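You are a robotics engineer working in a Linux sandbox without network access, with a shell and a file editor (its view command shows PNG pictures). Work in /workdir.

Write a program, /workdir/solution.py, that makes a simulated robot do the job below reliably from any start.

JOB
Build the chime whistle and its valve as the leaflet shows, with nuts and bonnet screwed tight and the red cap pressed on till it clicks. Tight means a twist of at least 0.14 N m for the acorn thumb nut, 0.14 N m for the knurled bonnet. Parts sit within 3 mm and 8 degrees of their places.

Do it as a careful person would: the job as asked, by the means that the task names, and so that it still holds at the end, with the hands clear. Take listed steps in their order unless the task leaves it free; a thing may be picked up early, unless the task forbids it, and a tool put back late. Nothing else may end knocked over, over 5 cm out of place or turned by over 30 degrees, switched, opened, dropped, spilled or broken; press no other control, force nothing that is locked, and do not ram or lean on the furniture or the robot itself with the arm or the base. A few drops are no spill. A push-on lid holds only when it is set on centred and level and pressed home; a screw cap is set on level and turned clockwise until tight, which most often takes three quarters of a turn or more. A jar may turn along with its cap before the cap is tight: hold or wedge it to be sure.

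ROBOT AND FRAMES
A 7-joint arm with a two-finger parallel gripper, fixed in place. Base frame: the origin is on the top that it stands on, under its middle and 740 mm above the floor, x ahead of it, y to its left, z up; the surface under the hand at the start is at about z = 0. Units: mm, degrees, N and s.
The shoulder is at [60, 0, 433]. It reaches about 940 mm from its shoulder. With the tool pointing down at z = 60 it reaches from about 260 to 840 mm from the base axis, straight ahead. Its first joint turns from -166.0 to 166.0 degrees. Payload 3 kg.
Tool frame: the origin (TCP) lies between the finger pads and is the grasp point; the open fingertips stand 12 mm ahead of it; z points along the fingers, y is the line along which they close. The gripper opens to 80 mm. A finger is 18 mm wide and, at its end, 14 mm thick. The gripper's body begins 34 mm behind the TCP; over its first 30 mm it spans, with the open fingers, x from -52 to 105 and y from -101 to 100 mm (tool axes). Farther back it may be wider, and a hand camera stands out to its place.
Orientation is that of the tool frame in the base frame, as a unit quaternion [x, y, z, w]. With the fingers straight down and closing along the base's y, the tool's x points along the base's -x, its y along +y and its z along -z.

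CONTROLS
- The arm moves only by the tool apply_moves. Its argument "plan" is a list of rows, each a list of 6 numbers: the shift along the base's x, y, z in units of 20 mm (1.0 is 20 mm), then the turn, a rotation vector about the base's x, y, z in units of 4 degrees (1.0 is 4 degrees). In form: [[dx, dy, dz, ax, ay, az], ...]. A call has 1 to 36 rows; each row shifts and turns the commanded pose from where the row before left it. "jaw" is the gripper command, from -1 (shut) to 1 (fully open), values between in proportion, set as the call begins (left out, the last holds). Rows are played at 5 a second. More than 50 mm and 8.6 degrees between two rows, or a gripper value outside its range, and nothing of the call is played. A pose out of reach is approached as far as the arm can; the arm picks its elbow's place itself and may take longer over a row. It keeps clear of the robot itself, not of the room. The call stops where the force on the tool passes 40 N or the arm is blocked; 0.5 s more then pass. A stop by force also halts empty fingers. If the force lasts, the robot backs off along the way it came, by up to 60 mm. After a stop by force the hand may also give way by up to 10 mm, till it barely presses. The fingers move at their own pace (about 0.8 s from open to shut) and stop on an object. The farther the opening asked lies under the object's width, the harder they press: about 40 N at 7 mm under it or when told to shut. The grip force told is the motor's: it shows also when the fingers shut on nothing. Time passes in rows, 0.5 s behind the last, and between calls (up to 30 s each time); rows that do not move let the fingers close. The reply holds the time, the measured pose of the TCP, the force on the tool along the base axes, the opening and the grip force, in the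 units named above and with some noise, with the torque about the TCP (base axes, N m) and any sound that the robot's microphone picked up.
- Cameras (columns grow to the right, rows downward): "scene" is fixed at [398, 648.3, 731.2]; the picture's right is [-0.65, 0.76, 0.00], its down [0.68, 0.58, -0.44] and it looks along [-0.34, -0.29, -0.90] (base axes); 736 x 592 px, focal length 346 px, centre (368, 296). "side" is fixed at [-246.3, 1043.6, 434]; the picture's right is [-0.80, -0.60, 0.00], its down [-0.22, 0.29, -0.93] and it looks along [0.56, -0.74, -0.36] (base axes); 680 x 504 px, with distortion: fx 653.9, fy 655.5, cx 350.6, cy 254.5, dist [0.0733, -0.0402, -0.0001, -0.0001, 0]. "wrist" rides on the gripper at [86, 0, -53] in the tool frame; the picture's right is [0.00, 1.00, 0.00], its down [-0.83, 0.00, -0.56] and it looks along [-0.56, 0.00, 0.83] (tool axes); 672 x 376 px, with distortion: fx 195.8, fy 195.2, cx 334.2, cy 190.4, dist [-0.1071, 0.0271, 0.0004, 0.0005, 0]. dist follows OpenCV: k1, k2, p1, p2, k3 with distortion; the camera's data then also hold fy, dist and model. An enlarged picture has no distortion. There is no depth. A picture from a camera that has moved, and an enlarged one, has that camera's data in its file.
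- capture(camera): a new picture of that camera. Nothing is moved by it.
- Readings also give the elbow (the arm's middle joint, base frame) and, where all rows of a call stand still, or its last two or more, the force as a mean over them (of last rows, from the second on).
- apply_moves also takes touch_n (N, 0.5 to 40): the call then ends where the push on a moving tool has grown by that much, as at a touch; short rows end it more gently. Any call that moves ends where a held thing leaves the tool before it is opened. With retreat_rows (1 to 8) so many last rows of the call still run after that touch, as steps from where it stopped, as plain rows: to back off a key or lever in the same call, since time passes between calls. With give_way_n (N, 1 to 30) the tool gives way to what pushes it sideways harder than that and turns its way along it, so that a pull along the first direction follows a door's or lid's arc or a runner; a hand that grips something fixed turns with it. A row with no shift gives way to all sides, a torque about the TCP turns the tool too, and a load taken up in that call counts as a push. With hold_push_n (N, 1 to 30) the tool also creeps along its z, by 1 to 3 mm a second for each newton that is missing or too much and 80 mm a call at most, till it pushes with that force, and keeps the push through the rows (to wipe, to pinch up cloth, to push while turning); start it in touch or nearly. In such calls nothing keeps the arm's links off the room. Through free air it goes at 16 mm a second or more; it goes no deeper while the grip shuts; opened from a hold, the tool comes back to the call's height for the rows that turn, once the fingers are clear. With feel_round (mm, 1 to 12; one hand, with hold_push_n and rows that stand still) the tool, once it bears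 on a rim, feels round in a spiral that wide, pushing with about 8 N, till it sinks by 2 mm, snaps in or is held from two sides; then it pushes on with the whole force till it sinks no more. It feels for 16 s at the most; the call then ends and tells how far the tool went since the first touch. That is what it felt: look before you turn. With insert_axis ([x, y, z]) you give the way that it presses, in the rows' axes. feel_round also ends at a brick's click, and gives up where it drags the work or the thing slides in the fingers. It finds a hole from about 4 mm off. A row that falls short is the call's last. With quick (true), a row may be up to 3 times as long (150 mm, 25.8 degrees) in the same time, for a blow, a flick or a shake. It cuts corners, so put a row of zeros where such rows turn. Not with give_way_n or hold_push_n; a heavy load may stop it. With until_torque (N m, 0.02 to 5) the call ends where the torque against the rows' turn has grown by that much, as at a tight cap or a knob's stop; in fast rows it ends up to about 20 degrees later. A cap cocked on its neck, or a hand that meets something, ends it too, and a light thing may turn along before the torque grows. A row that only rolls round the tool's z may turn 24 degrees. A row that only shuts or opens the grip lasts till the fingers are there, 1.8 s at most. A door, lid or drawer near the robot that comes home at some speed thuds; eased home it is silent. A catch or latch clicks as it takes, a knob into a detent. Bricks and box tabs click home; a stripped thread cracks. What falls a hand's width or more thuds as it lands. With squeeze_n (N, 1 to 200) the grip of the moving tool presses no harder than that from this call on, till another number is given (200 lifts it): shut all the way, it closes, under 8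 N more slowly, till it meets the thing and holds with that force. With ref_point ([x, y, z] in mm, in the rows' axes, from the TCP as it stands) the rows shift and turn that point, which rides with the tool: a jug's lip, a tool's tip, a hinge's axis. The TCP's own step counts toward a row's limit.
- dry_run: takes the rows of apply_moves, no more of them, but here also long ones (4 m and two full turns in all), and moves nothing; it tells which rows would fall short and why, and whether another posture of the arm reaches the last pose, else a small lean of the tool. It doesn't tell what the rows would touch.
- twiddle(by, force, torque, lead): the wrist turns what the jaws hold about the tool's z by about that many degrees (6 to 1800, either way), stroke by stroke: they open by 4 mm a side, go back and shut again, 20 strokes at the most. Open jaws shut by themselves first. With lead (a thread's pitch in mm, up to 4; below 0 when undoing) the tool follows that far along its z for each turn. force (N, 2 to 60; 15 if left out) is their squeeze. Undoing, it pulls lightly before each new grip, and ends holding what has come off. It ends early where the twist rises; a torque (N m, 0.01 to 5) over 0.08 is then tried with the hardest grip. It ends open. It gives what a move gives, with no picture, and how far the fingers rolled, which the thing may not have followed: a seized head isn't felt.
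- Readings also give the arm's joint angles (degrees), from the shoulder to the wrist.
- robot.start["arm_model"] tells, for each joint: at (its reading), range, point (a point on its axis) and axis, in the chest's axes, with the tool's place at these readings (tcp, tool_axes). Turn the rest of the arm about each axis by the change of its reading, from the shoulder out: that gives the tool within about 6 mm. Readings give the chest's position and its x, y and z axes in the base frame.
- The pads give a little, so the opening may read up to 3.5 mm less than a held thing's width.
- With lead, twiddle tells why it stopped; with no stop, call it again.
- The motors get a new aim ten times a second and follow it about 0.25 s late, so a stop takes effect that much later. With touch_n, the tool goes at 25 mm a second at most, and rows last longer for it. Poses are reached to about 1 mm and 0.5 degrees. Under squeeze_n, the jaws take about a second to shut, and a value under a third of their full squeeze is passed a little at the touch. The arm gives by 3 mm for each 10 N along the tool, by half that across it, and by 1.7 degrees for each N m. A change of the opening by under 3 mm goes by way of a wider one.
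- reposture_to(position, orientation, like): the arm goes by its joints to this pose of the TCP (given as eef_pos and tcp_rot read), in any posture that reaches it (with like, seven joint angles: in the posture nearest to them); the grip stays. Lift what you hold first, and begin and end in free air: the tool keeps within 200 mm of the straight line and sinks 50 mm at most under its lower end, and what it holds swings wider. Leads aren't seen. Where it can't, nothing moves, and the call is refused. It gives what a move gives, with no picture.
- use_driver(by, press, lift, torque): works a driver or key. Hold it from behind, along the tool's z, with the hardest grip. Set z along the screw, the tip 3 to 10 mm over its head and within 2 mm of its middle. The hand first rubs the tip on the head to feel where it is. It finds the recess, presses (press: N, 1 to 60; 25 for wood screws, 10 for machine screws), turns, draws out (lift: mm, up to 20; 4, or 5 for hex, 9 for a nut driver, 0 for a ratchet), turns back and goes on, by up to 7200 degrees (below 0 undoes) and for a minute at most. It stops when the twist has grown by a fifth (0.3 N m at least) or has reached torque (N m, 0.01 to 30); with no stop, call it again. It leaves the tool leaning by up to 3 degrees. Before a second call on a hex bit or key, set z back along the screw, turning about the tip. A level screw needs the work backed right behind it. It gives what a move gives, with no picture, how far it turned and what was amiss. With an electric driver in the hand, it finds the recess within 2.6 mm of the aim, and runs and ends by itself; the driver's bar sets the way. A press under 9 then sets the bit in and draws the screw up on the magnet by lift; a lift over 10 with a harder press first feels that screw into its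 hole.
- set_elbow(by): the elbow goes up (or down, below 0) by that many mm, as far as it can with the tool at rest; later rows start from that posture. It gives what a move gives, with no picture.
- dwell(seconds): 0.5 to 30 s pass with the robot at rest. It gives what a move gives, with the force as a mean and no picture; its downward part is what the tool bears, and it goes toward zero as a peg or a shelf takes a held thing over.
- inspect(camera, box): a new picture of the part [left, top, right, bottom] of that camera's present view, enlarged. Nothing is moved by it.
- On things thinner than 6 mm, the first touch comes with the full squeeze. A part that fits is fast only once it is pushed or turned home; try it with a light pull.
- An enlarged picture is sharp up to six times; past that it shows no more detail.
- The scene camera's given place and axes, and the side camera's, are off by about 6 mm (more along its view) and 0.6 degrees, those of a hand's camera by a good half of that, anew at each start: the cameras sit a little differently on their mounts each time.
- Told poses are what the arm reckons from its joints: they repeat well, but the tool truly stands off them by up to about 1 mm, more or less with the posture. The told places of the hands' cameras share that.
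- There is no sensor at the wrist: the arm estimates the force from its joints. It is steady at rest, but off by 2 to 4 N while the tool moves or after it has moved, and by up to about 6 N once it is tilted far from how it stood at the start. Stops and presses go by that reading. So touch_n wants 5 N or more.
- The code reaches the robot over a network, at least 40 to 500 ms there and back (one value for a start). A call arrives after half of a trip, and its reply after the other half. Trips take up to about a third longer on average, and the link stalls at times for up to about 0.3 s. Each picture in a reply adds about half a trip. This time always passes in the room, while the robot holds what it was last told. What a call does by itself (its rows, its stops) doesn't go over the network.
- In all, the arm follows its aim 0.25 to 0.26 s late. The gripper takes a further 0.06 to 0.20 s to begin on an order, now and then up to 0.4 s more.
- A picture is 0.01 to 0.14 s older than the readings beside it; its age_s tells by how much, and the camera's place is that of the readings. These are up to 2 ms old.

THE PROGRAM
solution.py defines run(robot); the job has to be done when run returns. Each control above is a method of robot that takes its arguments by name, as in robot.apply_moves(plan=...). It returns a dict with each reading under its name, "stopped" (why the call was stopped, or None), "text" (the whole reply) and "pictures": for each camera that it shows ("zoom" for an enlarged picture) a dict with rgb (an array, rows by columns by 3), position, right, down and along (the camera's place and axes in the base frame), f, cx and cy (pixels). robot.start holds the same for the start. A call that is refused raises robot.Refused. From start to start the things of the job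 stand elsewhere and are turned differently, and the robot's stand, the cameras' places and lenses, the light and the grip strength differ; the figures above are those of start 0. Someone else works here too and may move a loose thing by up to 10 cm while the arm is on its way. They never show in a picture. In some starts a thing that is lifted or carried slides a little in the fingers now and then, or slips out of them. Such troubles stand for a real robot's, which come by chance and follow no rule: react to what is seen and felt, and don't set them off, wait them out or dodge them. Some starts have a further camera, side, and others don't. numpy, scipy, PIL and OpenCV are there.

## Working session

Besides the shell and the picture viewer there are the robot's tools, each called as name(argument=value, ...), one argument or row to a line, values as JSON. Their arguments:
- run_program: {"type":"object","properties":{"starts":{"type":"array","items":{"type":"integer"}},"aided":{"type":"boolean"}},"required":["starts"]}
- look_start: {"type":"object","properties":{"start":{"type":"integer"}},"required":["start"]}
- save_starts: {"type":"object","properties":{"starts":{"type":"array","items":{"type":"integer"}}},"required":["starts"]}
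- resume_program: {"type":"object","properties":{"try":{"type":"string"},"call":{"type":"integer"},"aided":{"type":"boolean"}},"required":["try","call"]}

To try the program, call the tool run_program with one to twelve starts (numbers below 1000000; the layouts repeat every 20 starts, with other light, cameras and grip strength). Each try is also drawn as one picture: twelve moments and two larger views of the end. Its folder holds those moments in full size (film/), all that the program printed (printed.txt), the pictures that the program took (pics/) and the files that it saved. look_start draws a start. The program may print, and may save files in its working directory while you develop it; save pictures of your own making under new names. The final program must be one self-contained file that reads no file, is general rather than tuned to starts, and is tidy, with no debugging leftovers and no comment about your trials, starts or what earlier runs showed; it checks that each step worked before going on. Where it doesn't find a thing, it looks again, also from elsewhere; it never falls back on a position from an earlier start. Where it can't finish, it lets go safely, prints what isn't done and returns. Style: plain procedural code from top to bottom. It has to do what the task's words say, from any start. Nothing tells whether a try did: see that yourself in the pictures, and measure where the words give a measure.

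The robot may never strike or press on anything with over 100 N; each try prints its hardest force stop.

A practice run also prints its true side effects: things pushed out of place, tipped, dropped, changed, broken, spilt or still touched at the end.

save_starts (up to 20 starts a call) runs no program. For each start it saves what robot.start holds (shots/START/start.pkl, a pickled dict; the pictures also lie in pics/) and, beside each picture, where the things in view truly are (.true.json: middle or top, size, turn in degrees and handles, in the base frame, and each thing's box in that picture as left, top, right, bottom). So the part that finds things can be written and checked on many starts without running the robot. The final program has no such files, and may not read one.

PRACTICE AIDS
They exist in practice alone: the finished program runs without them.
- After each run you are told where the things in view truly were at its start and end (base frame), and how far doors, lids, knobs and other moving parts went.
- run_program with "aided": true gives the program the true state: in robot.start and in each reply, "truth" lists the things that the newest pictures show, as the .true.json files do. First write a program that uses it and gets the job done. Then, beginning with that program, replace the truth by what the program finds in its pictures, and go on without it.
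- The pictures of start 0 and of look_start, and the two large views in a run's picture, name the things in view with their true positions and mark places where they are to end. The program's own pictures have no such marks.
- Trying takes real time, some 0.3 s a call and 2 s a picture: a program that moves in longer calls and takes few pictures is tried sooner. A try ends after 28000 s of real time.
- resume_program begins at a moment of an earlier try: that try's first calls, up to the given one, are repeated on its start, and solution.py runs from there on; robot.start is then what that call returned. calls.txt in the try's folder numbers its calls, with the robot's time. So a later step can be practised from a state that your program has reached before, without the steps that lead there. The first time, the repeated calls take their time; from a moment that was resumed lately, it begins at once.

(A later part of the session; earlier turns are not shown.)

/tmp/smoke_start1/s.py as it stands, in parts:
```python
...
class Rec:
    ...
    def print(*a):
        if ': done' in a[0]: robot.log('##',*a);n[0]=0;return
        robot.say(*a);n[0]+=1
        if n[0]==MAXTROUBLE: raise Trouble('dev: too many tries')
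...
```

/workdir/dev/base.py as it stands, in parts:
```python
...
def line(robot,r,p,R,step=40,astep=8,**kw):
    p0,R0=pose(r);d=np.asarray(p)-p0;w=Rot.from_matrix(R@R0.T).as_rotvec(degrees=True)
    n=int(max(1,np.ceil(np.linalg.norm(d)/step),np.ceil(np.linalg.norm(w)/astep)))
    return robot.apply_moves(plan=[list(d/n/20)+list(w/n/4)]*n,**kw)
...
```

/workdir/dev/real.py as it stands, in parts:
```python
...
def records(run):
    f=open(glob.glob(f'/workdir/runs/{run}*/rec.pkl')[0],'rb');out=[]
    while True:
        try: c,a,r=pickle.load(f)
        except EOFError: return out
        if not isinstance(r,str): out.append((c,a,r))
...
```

```bash
cd /workdir; export OMP_NUM_THREADS=1; cat dev/tv.sh; sh dev/tv.sh 024_start111 396 440 | cut -c1-230; sh dev/tv.sh 024_start102 555 600 | cut -c1-230
```

```text
# tv.sh run from to
awk -v a=$2 -v b=$3 '$1+0>=a&&$1+0<=b{f=1} $1+0>b{f=0} f' /workdir/runs/$1/trace.txt | grep -v "inspect\|capture" | sed 's/apply_m plan=//; s/squeeze_n/sq/; s/until_torque/ut/;s/  */ /g; s/tim=[0-9.]* //; s/wri=[^]]*] //; s/; the commanded pose.*//; s/, / /g' | cut -c1-${W:-200}
396 1x[0. 0. 0. 0. 0. 0.] jaw=-0.32 sq=200 -> eef=[420.3 -8.9 120.7] for=[0.2 1.6 1.4] ope=26.7 joi=[-3.3 18.0 0.3 159.9 -6.7 1.9 -179.7]
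 TEXT stops so far: 1 the hardest at 40 N
397 2x[ 0. 0. 0. 0. 0. 10.] -> eef=[420.2 -9.2 120.7] for=[0.3 2.4 1.7] ope=26.7 joi=[-4.3 18.0 0.7 159.9 -8.9 1.9 -188.3]
 TEXT stops so far: 1 the hardest at 40 N
## STAIRS nut free {0.06: 2 0.1: 0 0.14: 0 0.18: 0 0.22: 0 0.27: 0} of 2
398 13x[ 0. 0. -0.7 0. 0. -268. ] jaw=-1 sq=28 -> eef=[421.2 -9.4 119.9] for=[3.7 -0.6 1.9] ope=18.6 joi=[46.7 24.9 -33.6 153.2 68.2 14.7 23.1]
 TEXT stops so far: 1 the hardest at 40 N
399 13x[ 0. 0. 0.7 0. 0. 268. ] jaw=-0.32 sq=200 -> eef=[419.7 -9.3 121.4] for=[1.1 0.5 0.6] ope=27.6 joi=[-4.8 17.8 1.4 160.0 -7.5 2.1 -190.2]
 TEXT stops so far: 1 the hardest at 40 N
400 13x[ 0. 0. -0.7 0. 0. -268. ] jaw=-1 sq=28 -> eef=[421.0 -9.3 120.6] for=[1.1 0.0 4.4] ope=18.8 joi=[46.9 24.8 -33.7 153.3 67.7 14.4 23.8]
 TEXT stops so far: 1 the hardest at 40 N
401 13x[ 0. 0. 0.7 0. 0. 268. ] jaw=-0.32 sq=200 -> eef=[420.2 -9.0 121.0] for=[0.9 1.9 1.0] ope=27.7 joi=[-4.0 17.9 0.4 159.9 -9.1 2.2 -188.3]
 TEXT stops so far: 1 the hardest at 40 N
402 13x[ 0. 0. -0.7 0. 0. -268. ] jaw=-1 sq=28 -> eef=[420.8 -9.2 120.1] for=[4.1 1.0 1.9] ope=18.6 joi=[46.4 24.7 -33.1 153.3 68.1 14.1 23.2]
 TEXT stops so far: 1 the hardest at 40 N
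403 13x[ 0. 0. 0.7 0. 0. 268. ] jaw=-0.32 sq=200 -> eef=[420.4 -9.0 121.0] for=[0.8 1.2 1.3] ope=27.6 joi=[-4.5 17.8 1.5 159.9 -6.2 2.4 -191.0]
 TEXT stops so far: 1 the hardest at 40 N
404 13x[ 0. 0. -0.7 0. 0. -268. ] jaw=-1 sq=28 -> eef=[421.0 -9.2 120.6] for=[3.2 -0.9 4.1] ope=18.6 joi=[47.6 25.0 -34.4 153.2 68.1 15.1 23.4]
 TEXT stops so far: 1 the hardest at 40 N
405 13x[ 0. 0. 0.7 0. 0. 268. ] jaw=-0.32 sq=200 -> eef=[420.1 -8.8 120.7] for=[-1.0 1.6 1.2] ope=27.6 joi=[-5.0 17.9 1.5 159.9 -8.3 2.3 -189.5]
 TEXT stops so far: 1 the hardest at 40 N
406 13x[ 0. 0. -0.7 0. 0. -268. ] jaw=-1 sq=28 -> eef=[420.9 -9.3 120.2] for=[4.7 0.3 1.9] ope=18.6 joi=[46.9 24.9 -33.7 153.3 67.7 14.5 23.9]
 TEXT stops so far: 1 the hardest at 40 N
407 13x[ 0. 0. 0.7 0. 0. 268. ] jaw=-0.32 sq=200 -> eef=[419.9 -8.9 120.7] for=[0.5 0.7 1.7] ope=27.6 joi=[-4.2 17.9 0.6 159.8 -9.2 2.4 -188.1]
 TEXT stops so far: 1 the hardest at 40 N
408 13x[ 0. 0. -0.7 0. 0. -268. ] jaw=-1 sq=28 -> eef=[420.8 -9.5 120.2] for=[3.8 -0.2 1.4] ope=18.8 joi=[47.1 24.9 -33.8 153.3 68.0 14.5 23.8]
 TEXT stops so far: 1 the hardest at 40 N
409 13x[ 0. 0. 0.7 0. 0. 268. ] jaw=-0.32 sq=200 -> eef=[420.3 -9.3 120.9] for=[-0.1 1.1 0.7] ope=27.7 joi=[-4.6 17.9 1.1 160.0 -8.0 1.7 -189.3]
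 TEXT stops so far: 1 the hardest at 40 N
410 13x[ 0. 0. -0.7 0. 0. -268. ] jaw=-1 sq=28 -> eef=[420.7 -9.4 120.2] for=[3.7 0.3 0.9] ope=18.8 joi=[47.1 25.0 -33.9 153.2 68.4 14.6 23.4]
 TEXT stops so far: 1 the hardest at 40 N
411 13x[ 0. 0. 0.7 0. 0. 268. ] jaw=-0.32 sq=200 -> eef=[420.3 -8.7 120.7] for=[0.7 1.0 1.7] ope=27.7 joi=[-3.6 17.9 0.2 160.0 -8.6 1.8 -188.7]
 TEXT stops so far: 1 the hardest at 40 N
412 13x[ 0. 0. -0.7 0. 0. -268. ] jaw=-1 sq=28 -> eef=[421.1 -9.0 120.2] for=[2.4 2.2 2.1] ope=19.0 joi=[47.4 25.0 -34.1 153.2 68.1 14.8 23.0]
 TEXT stops so far: 1 the hardest at 40 N
413 13x[ 0. 0. 0.7 0. 0. 268. ] jaw=-0.32 sq=200 -> eef=[420.1 -8.8 120.6] for=[0.2 -0.1 0.9] ope=27.2 joi=[-4.5 17.9 1.2 159.7 -8.0 2.7 -189.5]
 TEXT stops so far: 1 the hardest at 40 N
414 13x[ 0. 0. -0.7 0. 0. -268. ] jaw=-1 sq=28 -> eef=[419.4 -9.5 120.6] for=[-0.1 1.5 2.7] ope=18.9 joi=[20.5 19.4 -11.8 156.9 44.5 5.8 -89.7]
 TEXT stops so far: 2 the hardest at 40 N | stopped in row 9: the force on the tool passed its limit at 40 N (the readings are from after the stop)
## nut on the small bell: the hand was stopped as it turned the nut
415 1x[0. 0. 0. 0. 0. 0.] jaw=-0.35 sq=200 -> eef=[419.9 -9.9 120.7] for=[0.7 0.6 1.3] ope=25.9 joi=[20.5 19.4 -11.9 156.9 44.4 5.9 -89.6]
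 TEXT stops so far: 2 the hardest at 40 N
416 2x[ 0. 0. 20. 0. 0. 0.] -> eef=[419.6 -10.1 140.5] for=[-0.3 0.6 -0.3] ope=25.9 joi=[27.1 15.1 -19.7 159.0 37.2 8.6 -83.7]
 TEXT stops so far: 2 the hardest at 40 N
417 4x[ 0. 0. 41.6 0. 0. 0. ] -> eef=[420.1 -10.3 182.1] for=[0.8 1.0 -0.1] ope=25.9 joi=[40.3 4.8 -38.7 162.5 13.1 14.2 -65.7]
 TEXT stops so far: 2 the hardest at 40 N
418 repostu -> eef=[420.1 -9.1 171.5] for=[-0.3 0.8 0.8] ope=25.9 joi=[0.1 6.0 -1.4 162.6 0.6 11.3 -195.3]
 TEXT stops so far: 2 the hardest at 40 N
419 3x[ 0. -0. -0. 0. 0. 0.] jaw=-0.17 -> eef=[420.1 -9.1 171.4] for=[-0.2 0.9 1.0] ope=32.9 joi=[0.1 6.1 -1.4 162.6 0.6 11.3 -195.3]
 TEXT stops so far: 2 the hardest at 40 N
421 1x[ -1.3 1.4 -22. 0. 0. 0. ] jaw=-0.32 -> eef=[418.4 -8.0 149.3] for=[0.3 0.7 2.4] ope=26.9 joi=[-0.2 11.1 -0.8 161.9 0.9 6.9 -195.3]
 TEXT stops so far: 2 the hardest at 40 N
422 7x[ 0. 0. -28. 0. 0. 0.] touch_n=10 -> eef=[418.9 -8.2 121.0] for=[0.4 0.5 2.6] ope=26.9 joi=[-3.7 17.8 0.7 160.2 -7.2 2.0 -189.3]
 TEXT stops so far: 2 the hardest at 40 N
423 10x[ 0. 0. -0.6 0. 0. -216. ] jaw=-1 sq=28 -> eef=[419.2 -7.5 120.6] for=[-0.1 1.1 1.5] ope=19.0 joi=[9.3 18.3 -4.4 159.1 25.0 3.1 -127.2]
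 TEXT stops so far: 3 the hardest at 40 N | stopped in row 6: the force on the tool passed its limit at 40 N (the readings are from after the stop)
## nut on the small bell: the hand was stopped as it turned the nut
424 1x[0. 0. 0. 0. 0. 0.] jaw=-0.35 sq=200 -> eef=[419.2 -7.5 120.6] for=[0.0 0.6 1.5] ope=26.0 joi=[9.3 18.3 -4.3 159.1 25.0 3.1 -127.2]
 TEXT stops so far: 3 the hardest at 40 N
425 2x[ 0. 0. 20. 0. 0. 0.] -> eef=[419.2 -7.7 140.8] for=[1.5 0.3 0.9] ope=26.0 joi=[14.4 13.7 -10.2 160.6 21.4 6.5 -124.2]
 TEXT stops so far: 3 the hardest at 40 N
426 4x[ 0. 0. 41.5 0. 0. 0. ] -> eef=[419.4 -7.6 182.2] for=[0.2 -0.2 1.6] ope=26.0 joi=[22.8 3.8 -22.4 162.9 5.9 13.7 -112.7]
 TEXT stops so far: 3 the hardest at 40 N
427 repostu -> eef=[418.4 -7.5 170.9] for=[0.5 0.7 1.7] ope=26.0 joi=[49.1 9.2 -43.1 161.6 27.9 13.2 -177.6]
 TEXT stops so far: 3 the hardest at 40 N
428 3x[0. 0. 0. 0. 0. 0.] jaw=-0.17 -> eef=[418.4 -7.5 170.9] for=[0.7 0.8 1.7] ope=33.0 joi=[49.0 9.2 -43.1 161.6 27.9 13.2 -177.6]
 TEXT stops so far: 3 the hardest at 40 N
430 1x[ -0.1 0.4 -22. 0. 0. 0. ] jaw=-0.32 -> eef=[418.7 -7.5 149.7] for=[0.9 0.8 1.0] ope=27.2 joi=[39.8 14.4 -30.9 159.3 41.1 11.0 -187.5]
 TEXT stops so far: 3 the hardest at 40 N
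431 7x[ 0. 0. -28. 0. 0. 0.] touch_n=10 -> eef=[418.3 -7.2 120.4] for=[0.0 1.4 3.1] ope=27.2 joi=[29.2 20.5 -18.1 155.9 53.4 7.7 -197.6]
 TEXT stops so far: 3 the hardest at 40 N
432 10x[ 0. 0. -0.6 0. 0. -216. ] jaw=-1 sq=28 -> eef=[419.5 -6.7 120.2] for=[1.1 3.9 1.3] ope=19.0 joi=[62.5 31.3 -47.0 152.2 77.5 22.8 2.9]
 TEXT stops so far: 3 the hardest at 40 N
433 10x[ 0. 0. 0.6 0. 0. 216. ] jaw=-0.32 sq=200 -> eef=[418.9 -6.9 120.9] for=[-0.8 1.7 1.0] ope=27.0 joi=[31.4 20.8 -19.8 155.6 55.9 8.1 -200.0]
 TEXT stops so far: 3 the hardest at 40 N
434 10x[ 0. 0. -0.6 0. 0. -216. ] jaw=-1 sq=28 -> eef=[419.3 -6.4 120.3] for=[3.1 1.5 3.2] ope=19.0 joi=[62.9 31.6 -47.3 152.2 78.0 23.0 2.7]
 TEXT stops so far: 3 the hardest at 40 N
435 10x[ 0. 0. 0.6 0. 0. 216. ] jaw=-0.32 sq=200 -> eef=[419.0 -7.0 121.1] for=[0.6 0.9 1.1] ope=26.9 joi=[32.4 21.0 -20.8 155.5 55.8 8.7 -199.5]
 TEXT stops so far: 3 the hardest at 40 N
436 5x[ 0. 0. 0. 0. 0. -10.] jaw=-1 sq=28 ut=0.14 -> eef=[418.9 -6.6 120.8] for=[-0.4 0.6 1.6] ope=19.0 joi=[32.3 21.0 -20.7 155.4 56.3 8.8 -197.3]
 TEXT stops so far: 3 the hardest at 40 N | stopped in row 4: the torque grew by the amount asked
437 1x[0. 0. 0. 0. 0. 0.] jaw=-0.32 sq=200 -> eef=[419.0 -6.6 120.8] for=[0.8 1.0 0.8] ope=27.2 joi=[32.2 21.0 -20.6 155.4 56.1 8.7 -197.5]
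 TEXT stops so far: 3 the hardest at 40 N
438 1x[-0.1 -0.7 0.2 0. 0. 2.3] -> eef=[419.4 -7.3 120.7] for=[0.8 1.7 1.4] ope=27.2 joi=[31.5 20.9 -20.2 155.4 55.5 8.6 -199.4]
 TEXT stops so far: 3 the hardest at 40 N
439 5x[ 0. 0. 0. 0. 0. -10.] jaw=-1 sq=28 ut=0.14 -> eef=[419.5 -6.6 120.9] for=[1.2 2.3 0.3] ope=19.0 joi=[31.7 20.9 -20.2 155.4 55.4 8.5 -197.9]
 TEXT stops so far: 3 the hardest at 40 N | stopped in row 3: the torque grew by the amount asked
440 1x[0. 0. 0. 0. 0. 0.] jaw=-0.32 sq=200 -> eef=[419.5 -6.7 120.8] for=[0.2 1.7 0.2] ope=27.2 joi=[31.6 20.9 -20.2 155.4 55.5 8.5 -198.0]
 TEXT stops so far: 3 the hardest at 40 N
555 7x[ 0. 0. -28. 0. 0. 0.] touch_n=10 -> eef=[428.8 30.9 147.5] for=[0.7 0.7 0.7] ope=27.4 joi=[13.4 12.5 -6.0 159.7 10.7 7.8 -202.9]
556 13x[ 0. 0. -0.7 0. 0. -268. ] jaw=-1 sq=28 -> eef=[429.4 30.4 147.0] for=[4.6 -3.5 1.5] ope=19.2 joi=[69.8 24.9 -51.3 154.0 63.7 21.3 27.8]
557 13x[ 0. 0. 0.7 0. 0. 268. ] jaw=-0.32 sq=200 -> eef=[428.8 31.2 148.0] for=[1.4 -0.9 0.6] ope=27.0 joi=[11.3 12.4 -4.8 159.7 6.6 8.0 -199.9]
558 13x[ 0. 0. -0.7 0. 0. -268. ] jaw=-1 sq=28 -> eef=[429.2 30.4 147.3] for=[2.3 -2.1 4.8] ope=19.2 joi=[66.8 23.2 -48.7 154.5 61.3 19.4 29.4]
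559 13x[ 0. 0. 0.7 0. 0. 268. ] jaw=-0.32 sq=200 -> eef=[429.0 31.1 148.3] for=[1.3 0.5 -0.1] ope=27.4 joi=[6.4 12.3 -1.3 159.8 1.3 7.9 -196.3]
560 13x[ 0. 0. -0.7 0. 0. -268. ] jaw=-1 sq=28 -> eef=[429.2 30.5 147.3] for=[0.1 -2.5 3.7] ope=19.2 joi=[65.1 22.2 -47.2 154.7 59.6 18.6 30.3]
561 13x[ 0. 0. 0.7 0. 0. 268. ] jaw=-0.32 sq=200 -> eef=[428.8 31.2 147.8] for=[1.5 -1.1 -0.8] ope=27.4 joi=[3.3 12.3 1.2 159.8 -1.3 7.9 -194.9]
562 13x[ 0. 0. -0.7 0. 0. -268. ] jaw=-1 sq=28 -> eef=[429.2 30.4 147.3] for=[0.6 -2.7 3.3] ope=19.2 joi=[64.1 21.9 -46.3 154.8 59.1 18.0 30.9]
563 13x[ 0. 0. 0.7 0. 0. 268. ] jaw=-0.32 sq=200 -> eef=[429.1 30.9 147.7] for=[0.7 -0.5 1.3] ope=27.4 joi=[4.1 12.4 0.5 159.7 -0.8 8.1 -195.2]
564 13x[ 0. 0. -0.7 0. 0. -268. ] jaw=-1 sq=28 -> eef=[429.1 30.7 147.2] for=[-0.7 0.5 1.1] ope=19.2 joi=[62.7 21.3 -45.1 155.0 57.7 17.6 31.6]
565 13x[ 0. 0. 0.7 0. 0. 268. ] jaw=-0.32 sq=200 -> eef=[429.4 30.7 148.1] for=[1.5 0.4 1.4] ope=27.4 joi=[4.3 12.3 0.2 159.7 -1.7 8.0 -194.2]
566 13x[ 0. 0. -0.7 0. 0. -268. ] jaw=-1 sq=28 -> eef=[429.1 30.8 147.1] for=[-0.7 0.9 3.2] ope=19.2 joi=[62.0 20.9 -44.6 155.0 57.8 17.4 31.2]
567 13x[ 0. 0. 0.7 0. 0. 268. ] jaw=-0.32 sq=200 -> eef=[429.0 31.6 147.9] for=[0.7 0.1 0.5] ope=27.4 joi=[1.5 12.3 2.5 159.7 -3.5 8.1 -193.2]
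568 13x[ 0. 0. -0.7 0. 0. -268. ] jaw=-1 sq=28 -> eef=[429.2 30.6 147.2] for=[-1.6 0.3 4.9] ope=19.2 joi=[62.6 21.2 -45.0 155.0 57.7 17.5 31.6]
569 13x[ 0. 0. 0.7 0. 0. 268. ] jaw=-0.32 sq=200 -> eef=[428.9 31.0 147.7] for=[1.1 -0.1 0.3] ope=27.4 joi=[4.0 12.4 0.4 159.8 -2.1 7.8 -194.0]
570 13x[ 0. 0. -0.7 0. 0. -268. ] jaw=-1 sq=28 -> eef=[429.2 30.7 146.8] for=[0.2 0.8 1.1] ope=19.2 joi=[62.5 21.3 -44.9 154.9 57.6 17.5 31.4]
571 13x[ 0. 0. 0.7 0. 0. 268. ] jaw=-0.32 sq=200 -> eef=[429.0 31.0 147.5] for=[2.6 1.9 1.3] ope=27.4 joi=[3.2 12.4 1.2 159.7 -1.7 7.9 -194.0]
572 13x[ 0. 0. -0.7 0. 0. -268. ] jaw=-1 sq=28 -> eef=[429.2 30.6 146.8] for=[1.3 0.4 -0.6] ope=19.6 joi=[63.0 21.6 -45.3 154.9 57.9 17.6 31.4]
573 13x[ 0. 0. 0.7 0. 0. 268. ] jaw=-0.32 sq=200 -> eef=[428.9 31.2 148.0] for=[2.1 0.5 -0.2] ope=27.4 joi=[4.4 12.3 0.1 159.8 -1.9 7.8 -194.0]
574 5x[ 0. 0. 0. 0. 0. -10.] jaw=-1 sq=28 ut=0.14 -> eef=[429.0 31.2 148.0] for=[1.7 0.3 1.5] ope=18.9 joi=[5.9 12.3 -0.8 159.8 1.1 8.0 -185.8]
575 1x[0. 0. 0. 0. 0. 0.] jaw=-0.32 sq=200 -> eef=[429.0 31.2 148.0] for=[1.5 0.3 1.8] ope=27.0 joi=[5.8 12.3 -0.8 159.8 1.1 8.0 -185.9]
576 2x[ 0. 0. 0. 0. 0. 10.] -> eef=[428.9 31.1 147.9] for=[0.8 0.7 0.9] ope=27.0 joi=[3.3 12.4 1.1 159.8 -2.1 7.9 -193.6]
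577 5x[ 0. 0. 0. 0. 0. -10.] jaw=-1 sq=28 ut=0.14 -> eef=[429.0 31.2 148.0] for=[3.0 -0.2 0.1] ope=18.9 joi=[5.1 12.3 -0.2 159.8 0.3 8.0 -185.3]
578 1x[0. 0. 0. 0. 0. 0.] jaw=-0.32 sq=200 -> eef=[428.9 31.2 148.0] for=[2.4 0.0 -0.3] ope=27.0 joi=[5.1 12.3 -0.2 159.8 0.4 8.0 -185.3]
579 2x[ 0. 0. 0. 0. 0. 10.] -> eef=[429.0 31.3 147.9] for=[2.7 0.2 -0.1] ope=27.0 joi=[2.5 12.4 1.6 159.8 -2.9 8.0 -193.0]
580 5x[ 0. 0. 0. 0. 0. -10.] jaw=-1 sq=28 ut=0.14 -> eef=[429.0 31.2 148.0] for=[1.1 -0.5 -0.1] ope=18.9 joi=[4.4 12.3 0.3 159.8 -0.5 8.0 -184.8]
581 1x[0. 0. 0. 0. 0. 0.] jaw=-0.32 sq=200 -> eef=[429.0 31.2 148.0] for=[1.1 -0.4 -0.2] ope=27.0 joi=[4.4 12.3 0.3 159.8 -0.5 8.0 -184.8]
582 2x[ 0. 0. 0. 0. 0. 10.] -> eef=[428.9 31.6 147.9] for=[2.3 0.0 -0.4] ope=27.0 joi=[2.0 12.4 2.0 159.7 -3.8 8.0 -192.3]
583 5x[ 0. 0. 0. 0. 0. -10.] jaw=-1 sq=28 ut=0.14 -> eef=[429.0 31.2 148.0] for=[1.7 -1.2 0.7] ope=18.9 joi=[5.9 12.3 -0.8 159.8 1.3 8.0 -186.2]
584 1x[0. 0. 0. 0. 0. 0.] jaw=-0.32 sq=200 -> eef=[429.0 31.2 148.0] for=[1.2 -0.6 0.2] ope=27.0 joi=[5.9 12.3 -0.7 159.8 1.3 8.0 -186.2]
585 2x[ 0. 0. 0. 0. 0. 10.] -> eef=[429.0 31.1 147.9] for=[0.3 0.2 0.9] ope=27.0 joi=[3.3 12.4 1.0 159.8 -1.9 8.0 -193.8]
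## resists False
## not resisting nut on the large bell
586 9x[ 0. 0. -0.5 0. 0. -180. ] jaw=-1 sq=28 -> eef=[428.5 31.2 148.0] for=[-0.2 -1.4 1.3] ope=19.2 joi=[11.7 12.4 -4.9 159.7 8.2 8.2 -161.3]
 TEXT stops so far: 1 the hardest at 40 N | stopped in row 5: the force on the tool passed its limit at 40 N (the readings are from after the stop)
## nut on the large bell: the hand was stopped as it turned the nut
587 1x[0. 0. 0. 0. 0. 0.] jaw=-0.34 sq=200 -> eef=[428.5 31.2 148.0] for=[-0.4 -1.2 1.3] ope=26.3 joi=[11.7 12.4 -4.9 159.7 8.2 8.2 -161.3]
 TEXT stops so far: 1 the hardest at 40 N
588 2x[ 0. 0. 20. 0. 0. 0.] -> eef=[428.3 30.9 167.8] for=[1.8 0.5 -0.2] ope=26.3 joi=[13.2 7.9 -7.1 160.7 5.3 11.6 -159.2]
 TEXT stops so far: 1 the hardest at 40 N
589 3x[ 0. 0. 14.1 0. 0. 0. ] -> eef=[428.1 31.0 182.2] for=[0.7 -0.4 -0.2] ope=26.3 joi=[13.6 4.7 -8.1 161.1 3.1 14.4 -157.5]
 TEXT stops so far: 1 the hardest at 40 N
590 repostu -> eef=[429.5 30.8 198.0] for=[1.1 0.2 -0.6] ope=26.3 joi=[10.2 1.3 -5.3 161.4 0.5 17.4 -195.5]
 TEXT stops so far: 1 the hardest at 40 N
591 3x[0. 0. 0. 0. 0. 0.] jaw=-0.17 -> eef=[429.6 30.7 197.9] for=[1.2 0.1 -0.5] ope=32.9 joi=[10.2 1.3 -5.3 161.3 0.5 17.4 -195.3]
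 TEXT stops so far: 1 the hardest at 40 N
593 1x[ -0.3 0.2 -22. 0. 0. 0. ] jaw=-0.32 -> eef=[428.7 31.5 175.9] for=[2.8 -0.1 0.5] ope=27.0 joi=[4.9 6.0 0.1 160.9 0.2 13.2 -195.0]
 TEXT stops so far: 1 the hardest at 40 N
594 7x[ 0. 0. -28. 0. 0. 0.] touch_n=10 -> eef=[428.5 31.3 147.5] for=[0.9 0.4 1.2] ope=27.0 joi=[4.5 12.4 0.3 159.8 -0.1 7.9 -194.8]
 TEXT stops so far: 1 the hardest at 40 N
595 10x[ 0. 0. -0.6 0. 0. -216. ] jaw=-1 sq=28 -> eef=[428.4 30.8 147.3] for=[-0.6 -2.5 0.9] ope=19.2 joi=[53.9 18.1 -37.8 156.2 48.9 14.3 -14.1]
 TEXT stops so far: 1 the hardest at 40 N
596 10x[ 0. 0. 0.6 0. 0. 216. ] jaw=-0.32 sq=200 -> eef=[429.0 31.2 148.0] for=[0.1 -2.3 -0.3] ope=27.0 joi=[4.8 12.4 0.0 159.9 -0.4 7.6 -194.9]
 TEXT stops so far: 1 the hardest at 40 N
597 10x[ 0. 0. -0.6 0. 0. -216. ] jaw=-1 sq=28 -> eef=[428.5 30.6 147.0] for=[-1.2 -0.1 3.0] ope=19.2 joi=[54.0 18.2 -37.8 156.1 49.8 14.4 -15.1]
 TEXT stops so far: 1 the hardest at 40 N
598 10x[ 0. 0. 0.6 0. 0. 216. ] jaw=-0.32 sq=200 -> eef=[428.9 31.1 147.5] for=[1.6 -1.0 0.7] ope=27.0 joi=[4.0 12.4 0.5 159.8 -1.3 7.8 -194.3]
 TEXT stops so far: 1 the hardest at 40 N
599 5x[ 0. 0. 0. 0. 0. -10.] jaw=-1 sq=28 ut=0.14 -> eef=[428.9 30.9 147.4] for=[1.3 2.0 0.1] ope=19.2 joi=[5.4 12.4 -0.4 159.8 0.7 7.8 -187.2]
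 TEXT stops so far: 1 the hardest at 40 N | stopped in row 5: the torque grew by the amount asked
600 1x[0. 0. 0. 0. 0. 0.] jaw=-0.32 sq=200 -> eef=[428.8 30.9 147.3] for=[0.8 2.2 -0.1] ope=27.4 joi=[5.4 12.4 -0.4 159.8 0.5 7.8 -187.4]
 TEXT stops so far: 1 the hardest at 40 N
```

View /workdir/runs/024_start111/film.png

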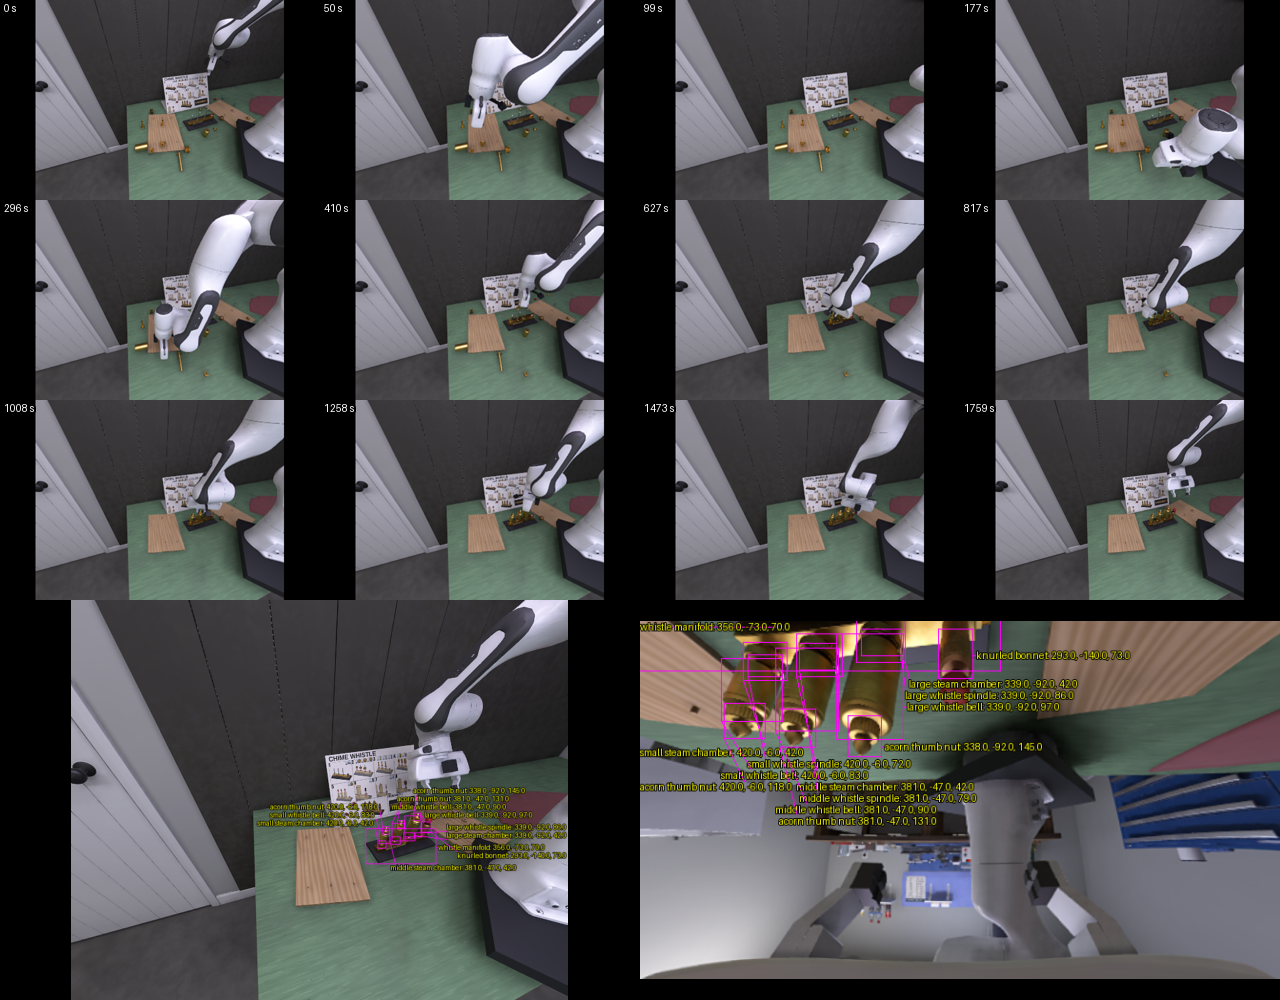

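View /workdir/runs/024_start108/film.png

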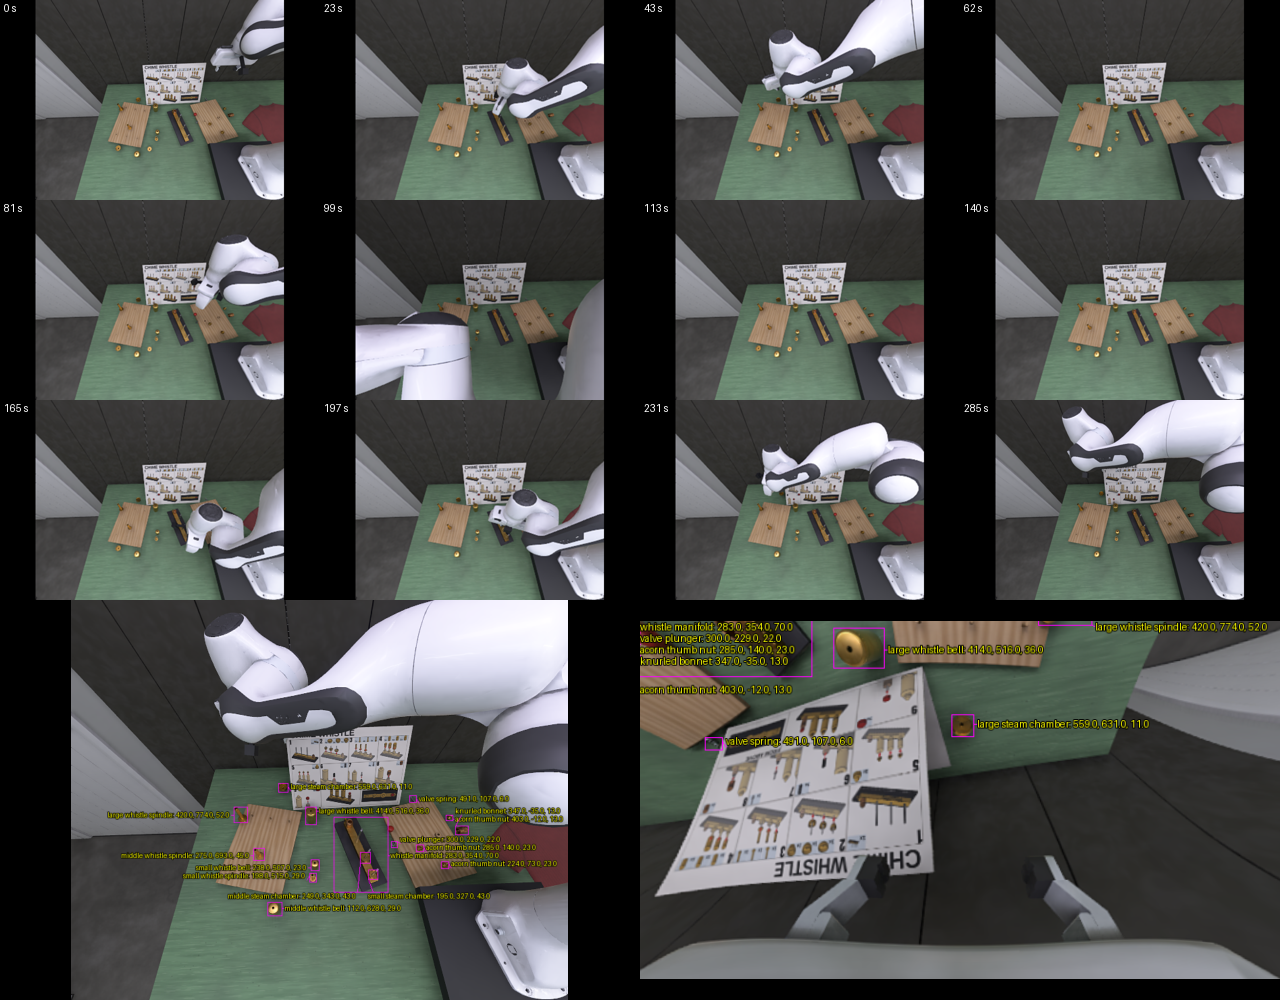

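```bash
cd /workdir; export OMP_NUM_THREADS=1; cat > dev/yaw.py <<'E'
import sys;sys.path.insert(0,'/workdir/dev')
from real import *
for run in sys.argv[1:]:
    R=records(run);print(run);line=[];last=-99;py=None;gf=0
    for n,(c,a,r) in enumerate(R):
        if isinstance(r,str): continue
        if c=='apply_moves' and a.get('squeeze_n',200)<200:
            T=[t for t in r.get('truth',[]) if ('nut' in t['name'] or 'bonnet' in t['name'])]
            P=np.array(a['plan']);want=-P[:,5].sum()*4
            if n-last>8 and line: print('  ',' '.join(line));line=[];py=None
            last=n
            key='centre' if not T or 'centre' in T[0] else 'middle'
            T=[t for t in T if np.linalg.norm((np.array(t[key])-r['eef_pos'])[:2])<12]
            if not line: line.append(f"[{n} z{r['eef_pos'][2]:.0f} tilt{np.degrees(np.arccos(-Rotation.from_quat(r['tcp_rot']).as_matrix()[2,2])):.0f} g{r['grasp_force']}]")
            if T:
                y=T[0].get('yaw',T[0].get('turn'));d=None if py is None else ((py-y-want/2+180)%360-180+want/2);py=y
                if want>15 or (d and abs(d)>.15) or r['stopped'] and 'force' in r['stopped']: line.append(f"{want:.0f}>{'?' if d is None else round(d,1)}"+('!' if r['stopped'] and 'force' in r['stopped'] else ''))
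            else: line.append(f'{want:.0f}>x')
    print('  ',' '.join(line))
E
python3 - <<'E'
import sys;sys.path.insert(0,'/workdir/dev')
from real import *
R=records('024_start102');print([t for t in R[560][2]['truth'] if 'nut' in t['name']][:1], R[560][2]['grasp_force'])
E
python3 dev/yaw.py 024_start100 024_start102 024_start111 | cut -c1-600
```

```text
[{'name': 'acorn thumb nut', 'centre': [429.0, 31.0, 149.0], 'size': [20.0, 20.0, 25.0], 'yaw': -122.0, 'tilt': 0, 'foot_top_z': [136.0, 161.0]}] 23.3
024_start100
   [317 z121 tilt0 g20.8] 10>4.0 10>9.0 10>11.0 10>9.0 10>11.0 10>8.0 10>5.0 10>10.0 10>10.0 10>10.0 10>10.0 268>269.0 268>268.0 268>268.0 268>268.0 268>267.0 268>268.0 268>269.0 268>101.0 268>1.0 10>1.0 10>1.0 10>-1.0 10>1.0
   [467 z133 tilt0 g20.7] 256>? 256>257.0 256>250.0 256>256.0 256>256.0 256>252.0 256>255.0 256>194.0 256>4.0 256>4.0
   [532 z147 tilt0 g20.8] 268>? 268>268.0 268>266.0 268>269.0 268>268.0 268>268.0 268>269.0 268>186.0 268>3.0
   [679 z89 tilt8 g20.8] 100>? 100>101.0 100>101.0 100>102.0 100>100.0 100>100.0 100>101.0 100>99.0 100>101.0 100>100.0 100>100.0 100>101.0 100>100.0 100>99.0 100>26.0 100>-0.0 100>-0.0 100>1.0 10>-1.0 10>1.0 10>-1.0 10>1.0 10>-1.0 10>1.0
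024_start102
   [341 z120 tilt0 g22.2] 10>10.0 10>10.0 10>9.0 10>10.0 10>10.0 10>10.0 10>6.0 10>10.0 10>10.0 10>10.0 10>10.0 268>267.0 268>268.0 268>268.0 268>268.0 268>269.0 268>269.0 268>257.0 268>8.0 268>2.0 10>1.0 10>1.0 10>1.0 10>1.0
   [492 z133 tilt0 g22.1] 256>? 256>256.0 256>255.0 256>256.0 256>256.0 256>255.0 256>255.0 256>187.0 256>1.0 256>4.0
   [556 z147 tilt0 g22.6] 268>? 268>269.0 268>269.0 268>269.0 268>269.0 268>268.0 268>269.0 268>130.0 268>1.0 10>1.0 180>1.0!
   [595 z147 tilt0 g21.8] 216>? 216>3.0
   [687 z89 tilt8 g22.2] 100>? 100>99.0 100>100.0 100>101.0 100>100.0 100>95.0 100>100.0 100>100.0 100>100.0 100>100.0 100>101.0 100>100.0 100>100.0 100>99.0 100>9.0 100>-0.0 100>-0.0 100>-0.0 10>-1.0 10>-1.0 10>-1.0 10>1.0 10>1.0 10>1.0 10>-1.0 10>1.0 10>-1.0 10>1.0 10>-1.0 10>1.0 10>-1.0
024_start111
   [362 z121 tilt0 g25.9] 10>9.0 10>11.0 10>10.0 10>9.0 10>11.0 10>4.0 10>10.0 10>10.0 10>9.0 10>11.0 10>10.0 268>268.0 268>268.0 268>269.0 268>268.0 268>269.0 268>268.0 268>269.0 268>66.0 268>0.0!
   [423 z121 tilt0 g26.0] 216>?!
   [432 z120 tilt0 g24.9] 216>? 216>2.0
   [530 z134 tilt0 g25.9] 256>? 256>256.0 256>257.0 256>256.0 256>256.0 256>257.0 256>256.0 256>188.0 256>3.0 256>2.0
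   [596 z147 tilt8 g25.8] 268>? 268>265.0 268>263.0 268>266.0 268>267.0 268>268.0 268>267.0 268>101.0 268>3.0
   [708 z89 tilt8 g23.8] 100>? 100>100.0 100>99.0 100>100.0 100>100.0 100>100.0 100>100.0 100>101.0 100>100.0 100>100.0 100>100.0 100>100.0 100>100.0 100>100.0 100>6.0 100>-0.0 100>-0.0 100>-0.0
```

```bash
cd /workdir; export OMP_NUM_THREADS=1; cat > /tmp/a.py <<'E'
import sys;sys.path.insert(0,'/workdir/dev')
from real import *
for run in ['024_start100','024_start102','024_start111']:
    R=records(run);last=-99;G=[]
    for n,(c,a,r) in enumerate(R):
        if c=='apply_moves' and 'until_torque' in a:
            if n-last>4: G.append([])
            last=n;G[-1].append((n,a['until_torque'],bool(r['stopped']),R[n-1][2]['wrist_torque'][2],r['wrist_torque'][2],R[n+1][2]['wrist_torque'][2]))
    for g in G:
        g=np.array(g);s=g[:,2]>0
        f=lambda m:'-' if not m.any() else f"n{m.sum()} grow {np.mean(g[m,4]-g[m,3]):.3f}±{np.std(g[m,4]-g[m,3]):.3f} release {np.mean(g[m,4]-g[m,5]):.3f}±{np.std(g[m,4]-g[m,5]):.3f}"
        print(run,int(g[0,0]),'| stopped',f(s),'| not',f(~s))
E
python3 /tmp/a.py; grep -n "^3[6-9][0-9] \|^40[0-9]" runs/024_start102/trace.txt | sed -n '28,50p' | sed 's/joi=.*//; s/apply_m plan=//' | cut -c1-220
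```

```text
024_start100 317 | stopped n5 grow 0.100±0.126 release -0.026±0.045 | not n7 grow 0.016±0.049 release 0.013±0.100
024_start100 371 | stopped n15 grow -0.013±0.103 release -0.055±0.038 | not n6 grow 0.077±0.106 release 0.128±0.017
024_start100 487 | stopped n2 grow -0.125±0.075 release -0.085±0.025 | not n1 grow -0.040±0.000 release 0.110±0.000
024_start100 550 | stopped n2 grow 0.005±0.015 release -0.050±0.010 | not -
024_start100 715 | stopped n15 grow -0.049±0.108 release -0.042±0.073 | not n6 grow -0.062±0.096 release 0.035±0.057
024_start102 341 | stopped n2 grow 0.135±0.025 release 0.010±0.000 | not n10 grow 0.014±0.060 release -0.014±0.022
024_start102 395 | stopped n11 grow -0.034±0.132 release -0.059±0.064 | not n10 grow 0.091±0.086 release 0.118±0.052
024_start102 512 | stopped n2 grow 0.065±0.075 release -0.005±0.025 | not n1 grow -0.040±0.000 release 0.180±0.000
024_start102 574 | stopped - | not n4 grow 0.070±0.076 release 0.045±0.045
024_start102 599 | stopped n2 grow -0.015±0.035 release -0.060±0.020 | not -
024_start102 723 | stopped n16 grow -0.031±0.140 release -0.074±0.094 | not n4 grow 0.192±0.099 release 0.232±0.033
024_start111 362 | stopped n2 grow -0.020±0.040 release -0.060±0.060 | not n10 grow 0.037±0.068 release -0.014±0.030
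024_start111 436 | stopped n18 grow -0.062±0.056 release -0.077±0.061 | not n2 grow 0.085±0.065 release 0.085±0.055
024_start111 550 | stopped n2 grow -0.095±0.075 release -0.050±0.140 | not n2 grow 0.050±0.030 release 0.115±0.095
024_start111 614 | stopped n2 grow -0.040±0.100 release -0.090±0.000 | not -
024_start111 744 | stopped n11 grow -0.101±0.144 release -0.094±0.116 | not n9 grow 0.002±0.068 release 0.027±0.056
401:387 13x[   0.     0.    -0.7    0.     0.  -268. ] jaw=-1 squeeze_n=28 -> tim=657.9 eef=[342.8, 109.7, 120.5] for=[0.5, 1.4, 7.6] wri=[-0.42, 0.01, -0.1] ope=18.9 
402:388 13x[  0.    0.    0.7   0.    0.  268. ] jaw=-0.32 squeeze_n=200 -> tim=662.8 eef=[343.1, 109.8, 121.3] for=[2.9, 0.7, -0.8] wri=[-0.25, 0.4, -0.26] ope=26.6 
403:389 13x[   0.     0.    -0.7    0.     0.  -268. ] jaw=-1 squeeze_n=28 -> tim=666.5 eef=[342.4, 110.5, 120.4] for=[0.1, 1.4, 2.1] wri=[-0.15, 0.14, -0.02] ope=19.2 
404:390 13x[  0.    0.    0.7   0.    0.  268. ] jaw=-0.32 squeeze_n=200 -> tim=670.7 eef=[343.1, 110.5, 121.4] for=[0.2, 1.3, 0.3] wri=[-0.29, 0.09, -0.07] ope=27.0 
405:391 13x[   0.     0.    -0.7    0.     0.  -268. ] jaw=-1 squeeze_n=28 -> tim=674.5 eef=[342.8, 110.0, 120.2] for=[1.2, -0.2, 0.2] wri=[-0.3, -0.1, 0.11] ope=18.9 
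406:392 13x[  0.    0.    0.7   0.    0.  268. ] jaw=-0.32 squeeze_n=200 -> tim=678.1 eef=[342.5, 109.9, 121.3] for=[2.3, 0.9, -0.2] wri=[-0.39, 0.16, -0.01] ope=26.6 
407:393 13x[   0.     0.    -0.7    0.     0.  -268. ] jaw=-1 squeeze_n=28 -> tim=682.5 eef=[342.7, 109.6, 120.0] for=[4.2, -1.7, 0.3] wri=[-0.11, -0.07, 0.02] ope=18.9 
408:394 13x[  0.    0.    0.7   0.    0.  268. ] jaw=-0.32 squeeze_n=200 -> tim=686.5 eef=[342.7, 111.0, 120.8] for=[3.2, -0.4, 0.3] wri=[-0.21, 0.19, -0.08] ope=27.8 
409:395 5x[  0.   0.   0.   0.   0. -10.] jaw=-1 squeeze_n=28 until_torque=0.14 -> tim=688.4 eef=[342.8, 110.6, 120.8] for=[3.2, 0.9, 3.4] wri=[-0.3, 0.28, 0.06] ope=18.9 
411:396 1x[0. 0. 0. 0. 0. 0.] jaw=-0.32 squeeze_n=200 -> tim=690.1 eef=[342.8, 110.6, 120.7] for=[3.4, 1.2, 1.4] wri=[-0.33, 0.3, 0.1] ope=26.6 
412:397 1x[-0.  -0.2  0.2 -0.1  0.2  3. ] -> tim=691.1 eef=[342.8, 110.7, 120.8] for=[2.6, 0.8, 1.3] wri=[-0.33, 0.23, 0.0] ope=26.6 
413:398 5x[  0.   0.   0.   0.   0. -10.] jaw=-1 squeeze_n=28 until_torque=0.14 -> tim=694.1 eef=[343.0, 110.6, 120.7] for=[3.0, 0.5, 1.1] wri=[-0.16, 0.09, -0.02] ope=18.9 
414:399 1x[0. 0. 0. 0. 0. 0.] jaw=-0.32 squeeze_n=200 -> tim=695.2 eef=[342.9, 110.6, 120.6] for=[2.6, 0.7, 1.3] wri=[-0.24, 0.18, -0.18] ope=27.0 
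415:400 2x[ 0.  0.  0.  0.  0. 10.] -> tim=696.4 eef=[343.1, 110.8, 120.8] for=[0.1, 0.5, 1.1] wri=[-0.34, -0.08, -0.11] ope=27.0 
416:401 5x[  0.   0.   0.   0.   0. -10.] jaw=-1 squeeze_n=28 until_torque=0.14 -> tim=698.6 eef=[342.8, 110.5, 120.6] for=[1.4, 1.8, 3.2] wri=[-0.49, 0.14, 0.01] ope=18.9 
418:402 1x[0. 0. 0. 0. 0. 0.] jaw=-0.32 squeeze_n=200 -> tim=699.8 eef=[342.8, 110.6, 120.6] for=[2.0, 0.7, 2.5] wri=[-0.35, 0.2, 0.02] ope=27.0 
419:403 1x[-0.  -0.1  0.4  0.1 -0.2  6.3] -> tim=700.7 eef=[342.9, 110.7, 120.7] for=[2.5, 0.4, 1.0] wri=[-0.32, 0.29, -0.06] ope=27.0 
421:404 5x[  0.   0.   0.   0.   0. -10.] jaw=-1 squeeze_n=28 until_torque=0.06 -> tim=702.4 eef=[342.8, 110.7, 120.6] for=[2.6, -0.4, 2.0] wri=[-0.28, 0.3, -0.19] ope=18.9 
423:405 1x[0. 0. 0. 0. 0. 0.] jaw=-0.32 squeeze_n=200 -> tim=703.6 eef=[342.9, 110.7, 120.6] for=[3.5, -0.6, 1.1] wri=[-0.17, 0.33, -0.12] ope=27.8 
424:406 1x[-0.  -0.3  0.4  0.1 -0.2  0.6] -> tim=704.6 eef=[342.9, 110.6, 120.6] for=[3.3, -1.3, 0.6] wri=[-0.09, 0.31, -0.12] ope=27.8 
425:407 5x[  0.   0.   0.   0.   0. -10.] jaw=-1 squeeze_n=28 until_torque=0.1 -> tim=706.7 eef=[342.5, 110.5, 121.1] for=[1.5, 0.7, 0.8] wri=[-0.1, 0.25, -0.07] ope=18.9 
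426:408 1x[0. 0. 0. 0. 0. 0.] jaw=-0.32 squeeze_n=200 -> tim=708.1 eef=[342.5, 110.5, 121.0] for=[1.5, 1.1, -0.1] wri=[-0.24, 0.3, -0.15] ope=27.0 
427:409 2x[ 0.  0.  0.  0.  0. 10.] -> tim=709.2 eef=[342.8, 110.8, 121.3] for=[0.8, -0.5, 0.0] wri=[-0.2, 0.12, -0.23] ope=27.0 
```

```bash
cd /workdir; export OMP_NUM_THREADS=1; cat > /tmp/a.py <<'E'
import sys,glob,os;sys.path.insert(0,'/workdir/dev')
from real import *
for d in sorted(glob.glob('/workdir/runs/*/rec.pkl')):
    run=d.split('/')[-2]
    try: R=records(run)
    except Exception as e: continue
    g=[(r['grasp_force'],a.get('squeeze_n')) for c,a,r in R if not isinstance(r,str) and 'grasp_force' in r and r['grasp_force']>5]
    if g: print(run,np.percentile([x for x,s in g if s in(None,200)],[10,50,90]),{s:round(np.median([x for x,t in g if t==s]),1) for s in set(t for _,t in g) if s not in(None,200)})
E
python3 /tmp/a.py; grep -ho "grasp_force': [2-9][0-9.]*" runs/00[0-9]*/printed.txt runs/0[01]*/trace.txt 2>/dev/null | wc -l;  for d in runs/0[01]*; do echo -n "$d $(cat $d/*.txt | grep -o "grasp_force'\?: [0-9.]*" | awk '{print $2}' | sort -n | tail -1); "; done
```

```text
020_start12 [21.   26.95 27.3 ] {24: np.float64(24.1), 28: np.float64(27.1)}
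020_start20 [39.6 40.  40.4] {}
020_start21 [28.6 28.9 29.3] {28: np.float64(29.1)}
020_start31 [20.7 21.  21.4] {}
023_start100 [20.53 20.9  21.3 ] {24: np.float64(20.8), 28: np.float64(21.0)}
023_start101 [19.6 20.  20.4] {24: np.float64(19.9), 28: np.float64(20.0)}
023_start111 [34.7 35.  35.4] {28: np.float64(26.6)}
023_start113 [28.5 29.  29.5] {28: np.float64(29.0)}
024_start100 [20.6 21.  21.4] {24: np.float64(21.0), 28: np.float64(21.0)}
024_start102 [37.55 38.   38.4 ] {24: np.float64(21.0), 28: np.float64(22.6)}
024_start108 [43.49 43.85 44.3 ] {}
024_start111 [34.6 35.  35.4] {24: np.float64(21.2), 28: np.float64(26.2)}
278
runs/002_start0 ; runs/003_start0 8.2; runs/004_start0 ; runs/004_start11 ; runs/004_start16 ; runs/004_start8 ; runs/005_start0 ; runs/005_start11 ; runs/005_start13 ; runs/005_start18 ; runs/005_start5 ; runs/005_start8 ; runs/006_start12 27.7; runs/007_start12 27.6; runs/008_start32 25.5; runs/008_start52 24.5; runs/009_start32 25.6; runs/010_start32 0.1; runs/011_start52 24.7; runs/012_start32 25.5; runs/013_start52 24.1; runs/014_start32 25.6; runs/015_start52 4.9; runs/016_start32 25.3; runs/017_start32 25.9; runs/018_start0 0.2; runs/018_start1 0.1; runs/018_start10 0.1; runs/018_start11 0.1; runs/018_start2 0.1; runs/018_start3 0.1; runs/018_start4 0.1; runs/018_start5 0.1; runs/018_start6 0.1; runs/018_start7 0.0; runs/018_start8 0.2; runs/018_start9 0.2; runs/019_start11 0.2; runs/019_start13 0.2; runs/019_start16 0.2; runs/019_start18 0.2; 
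```

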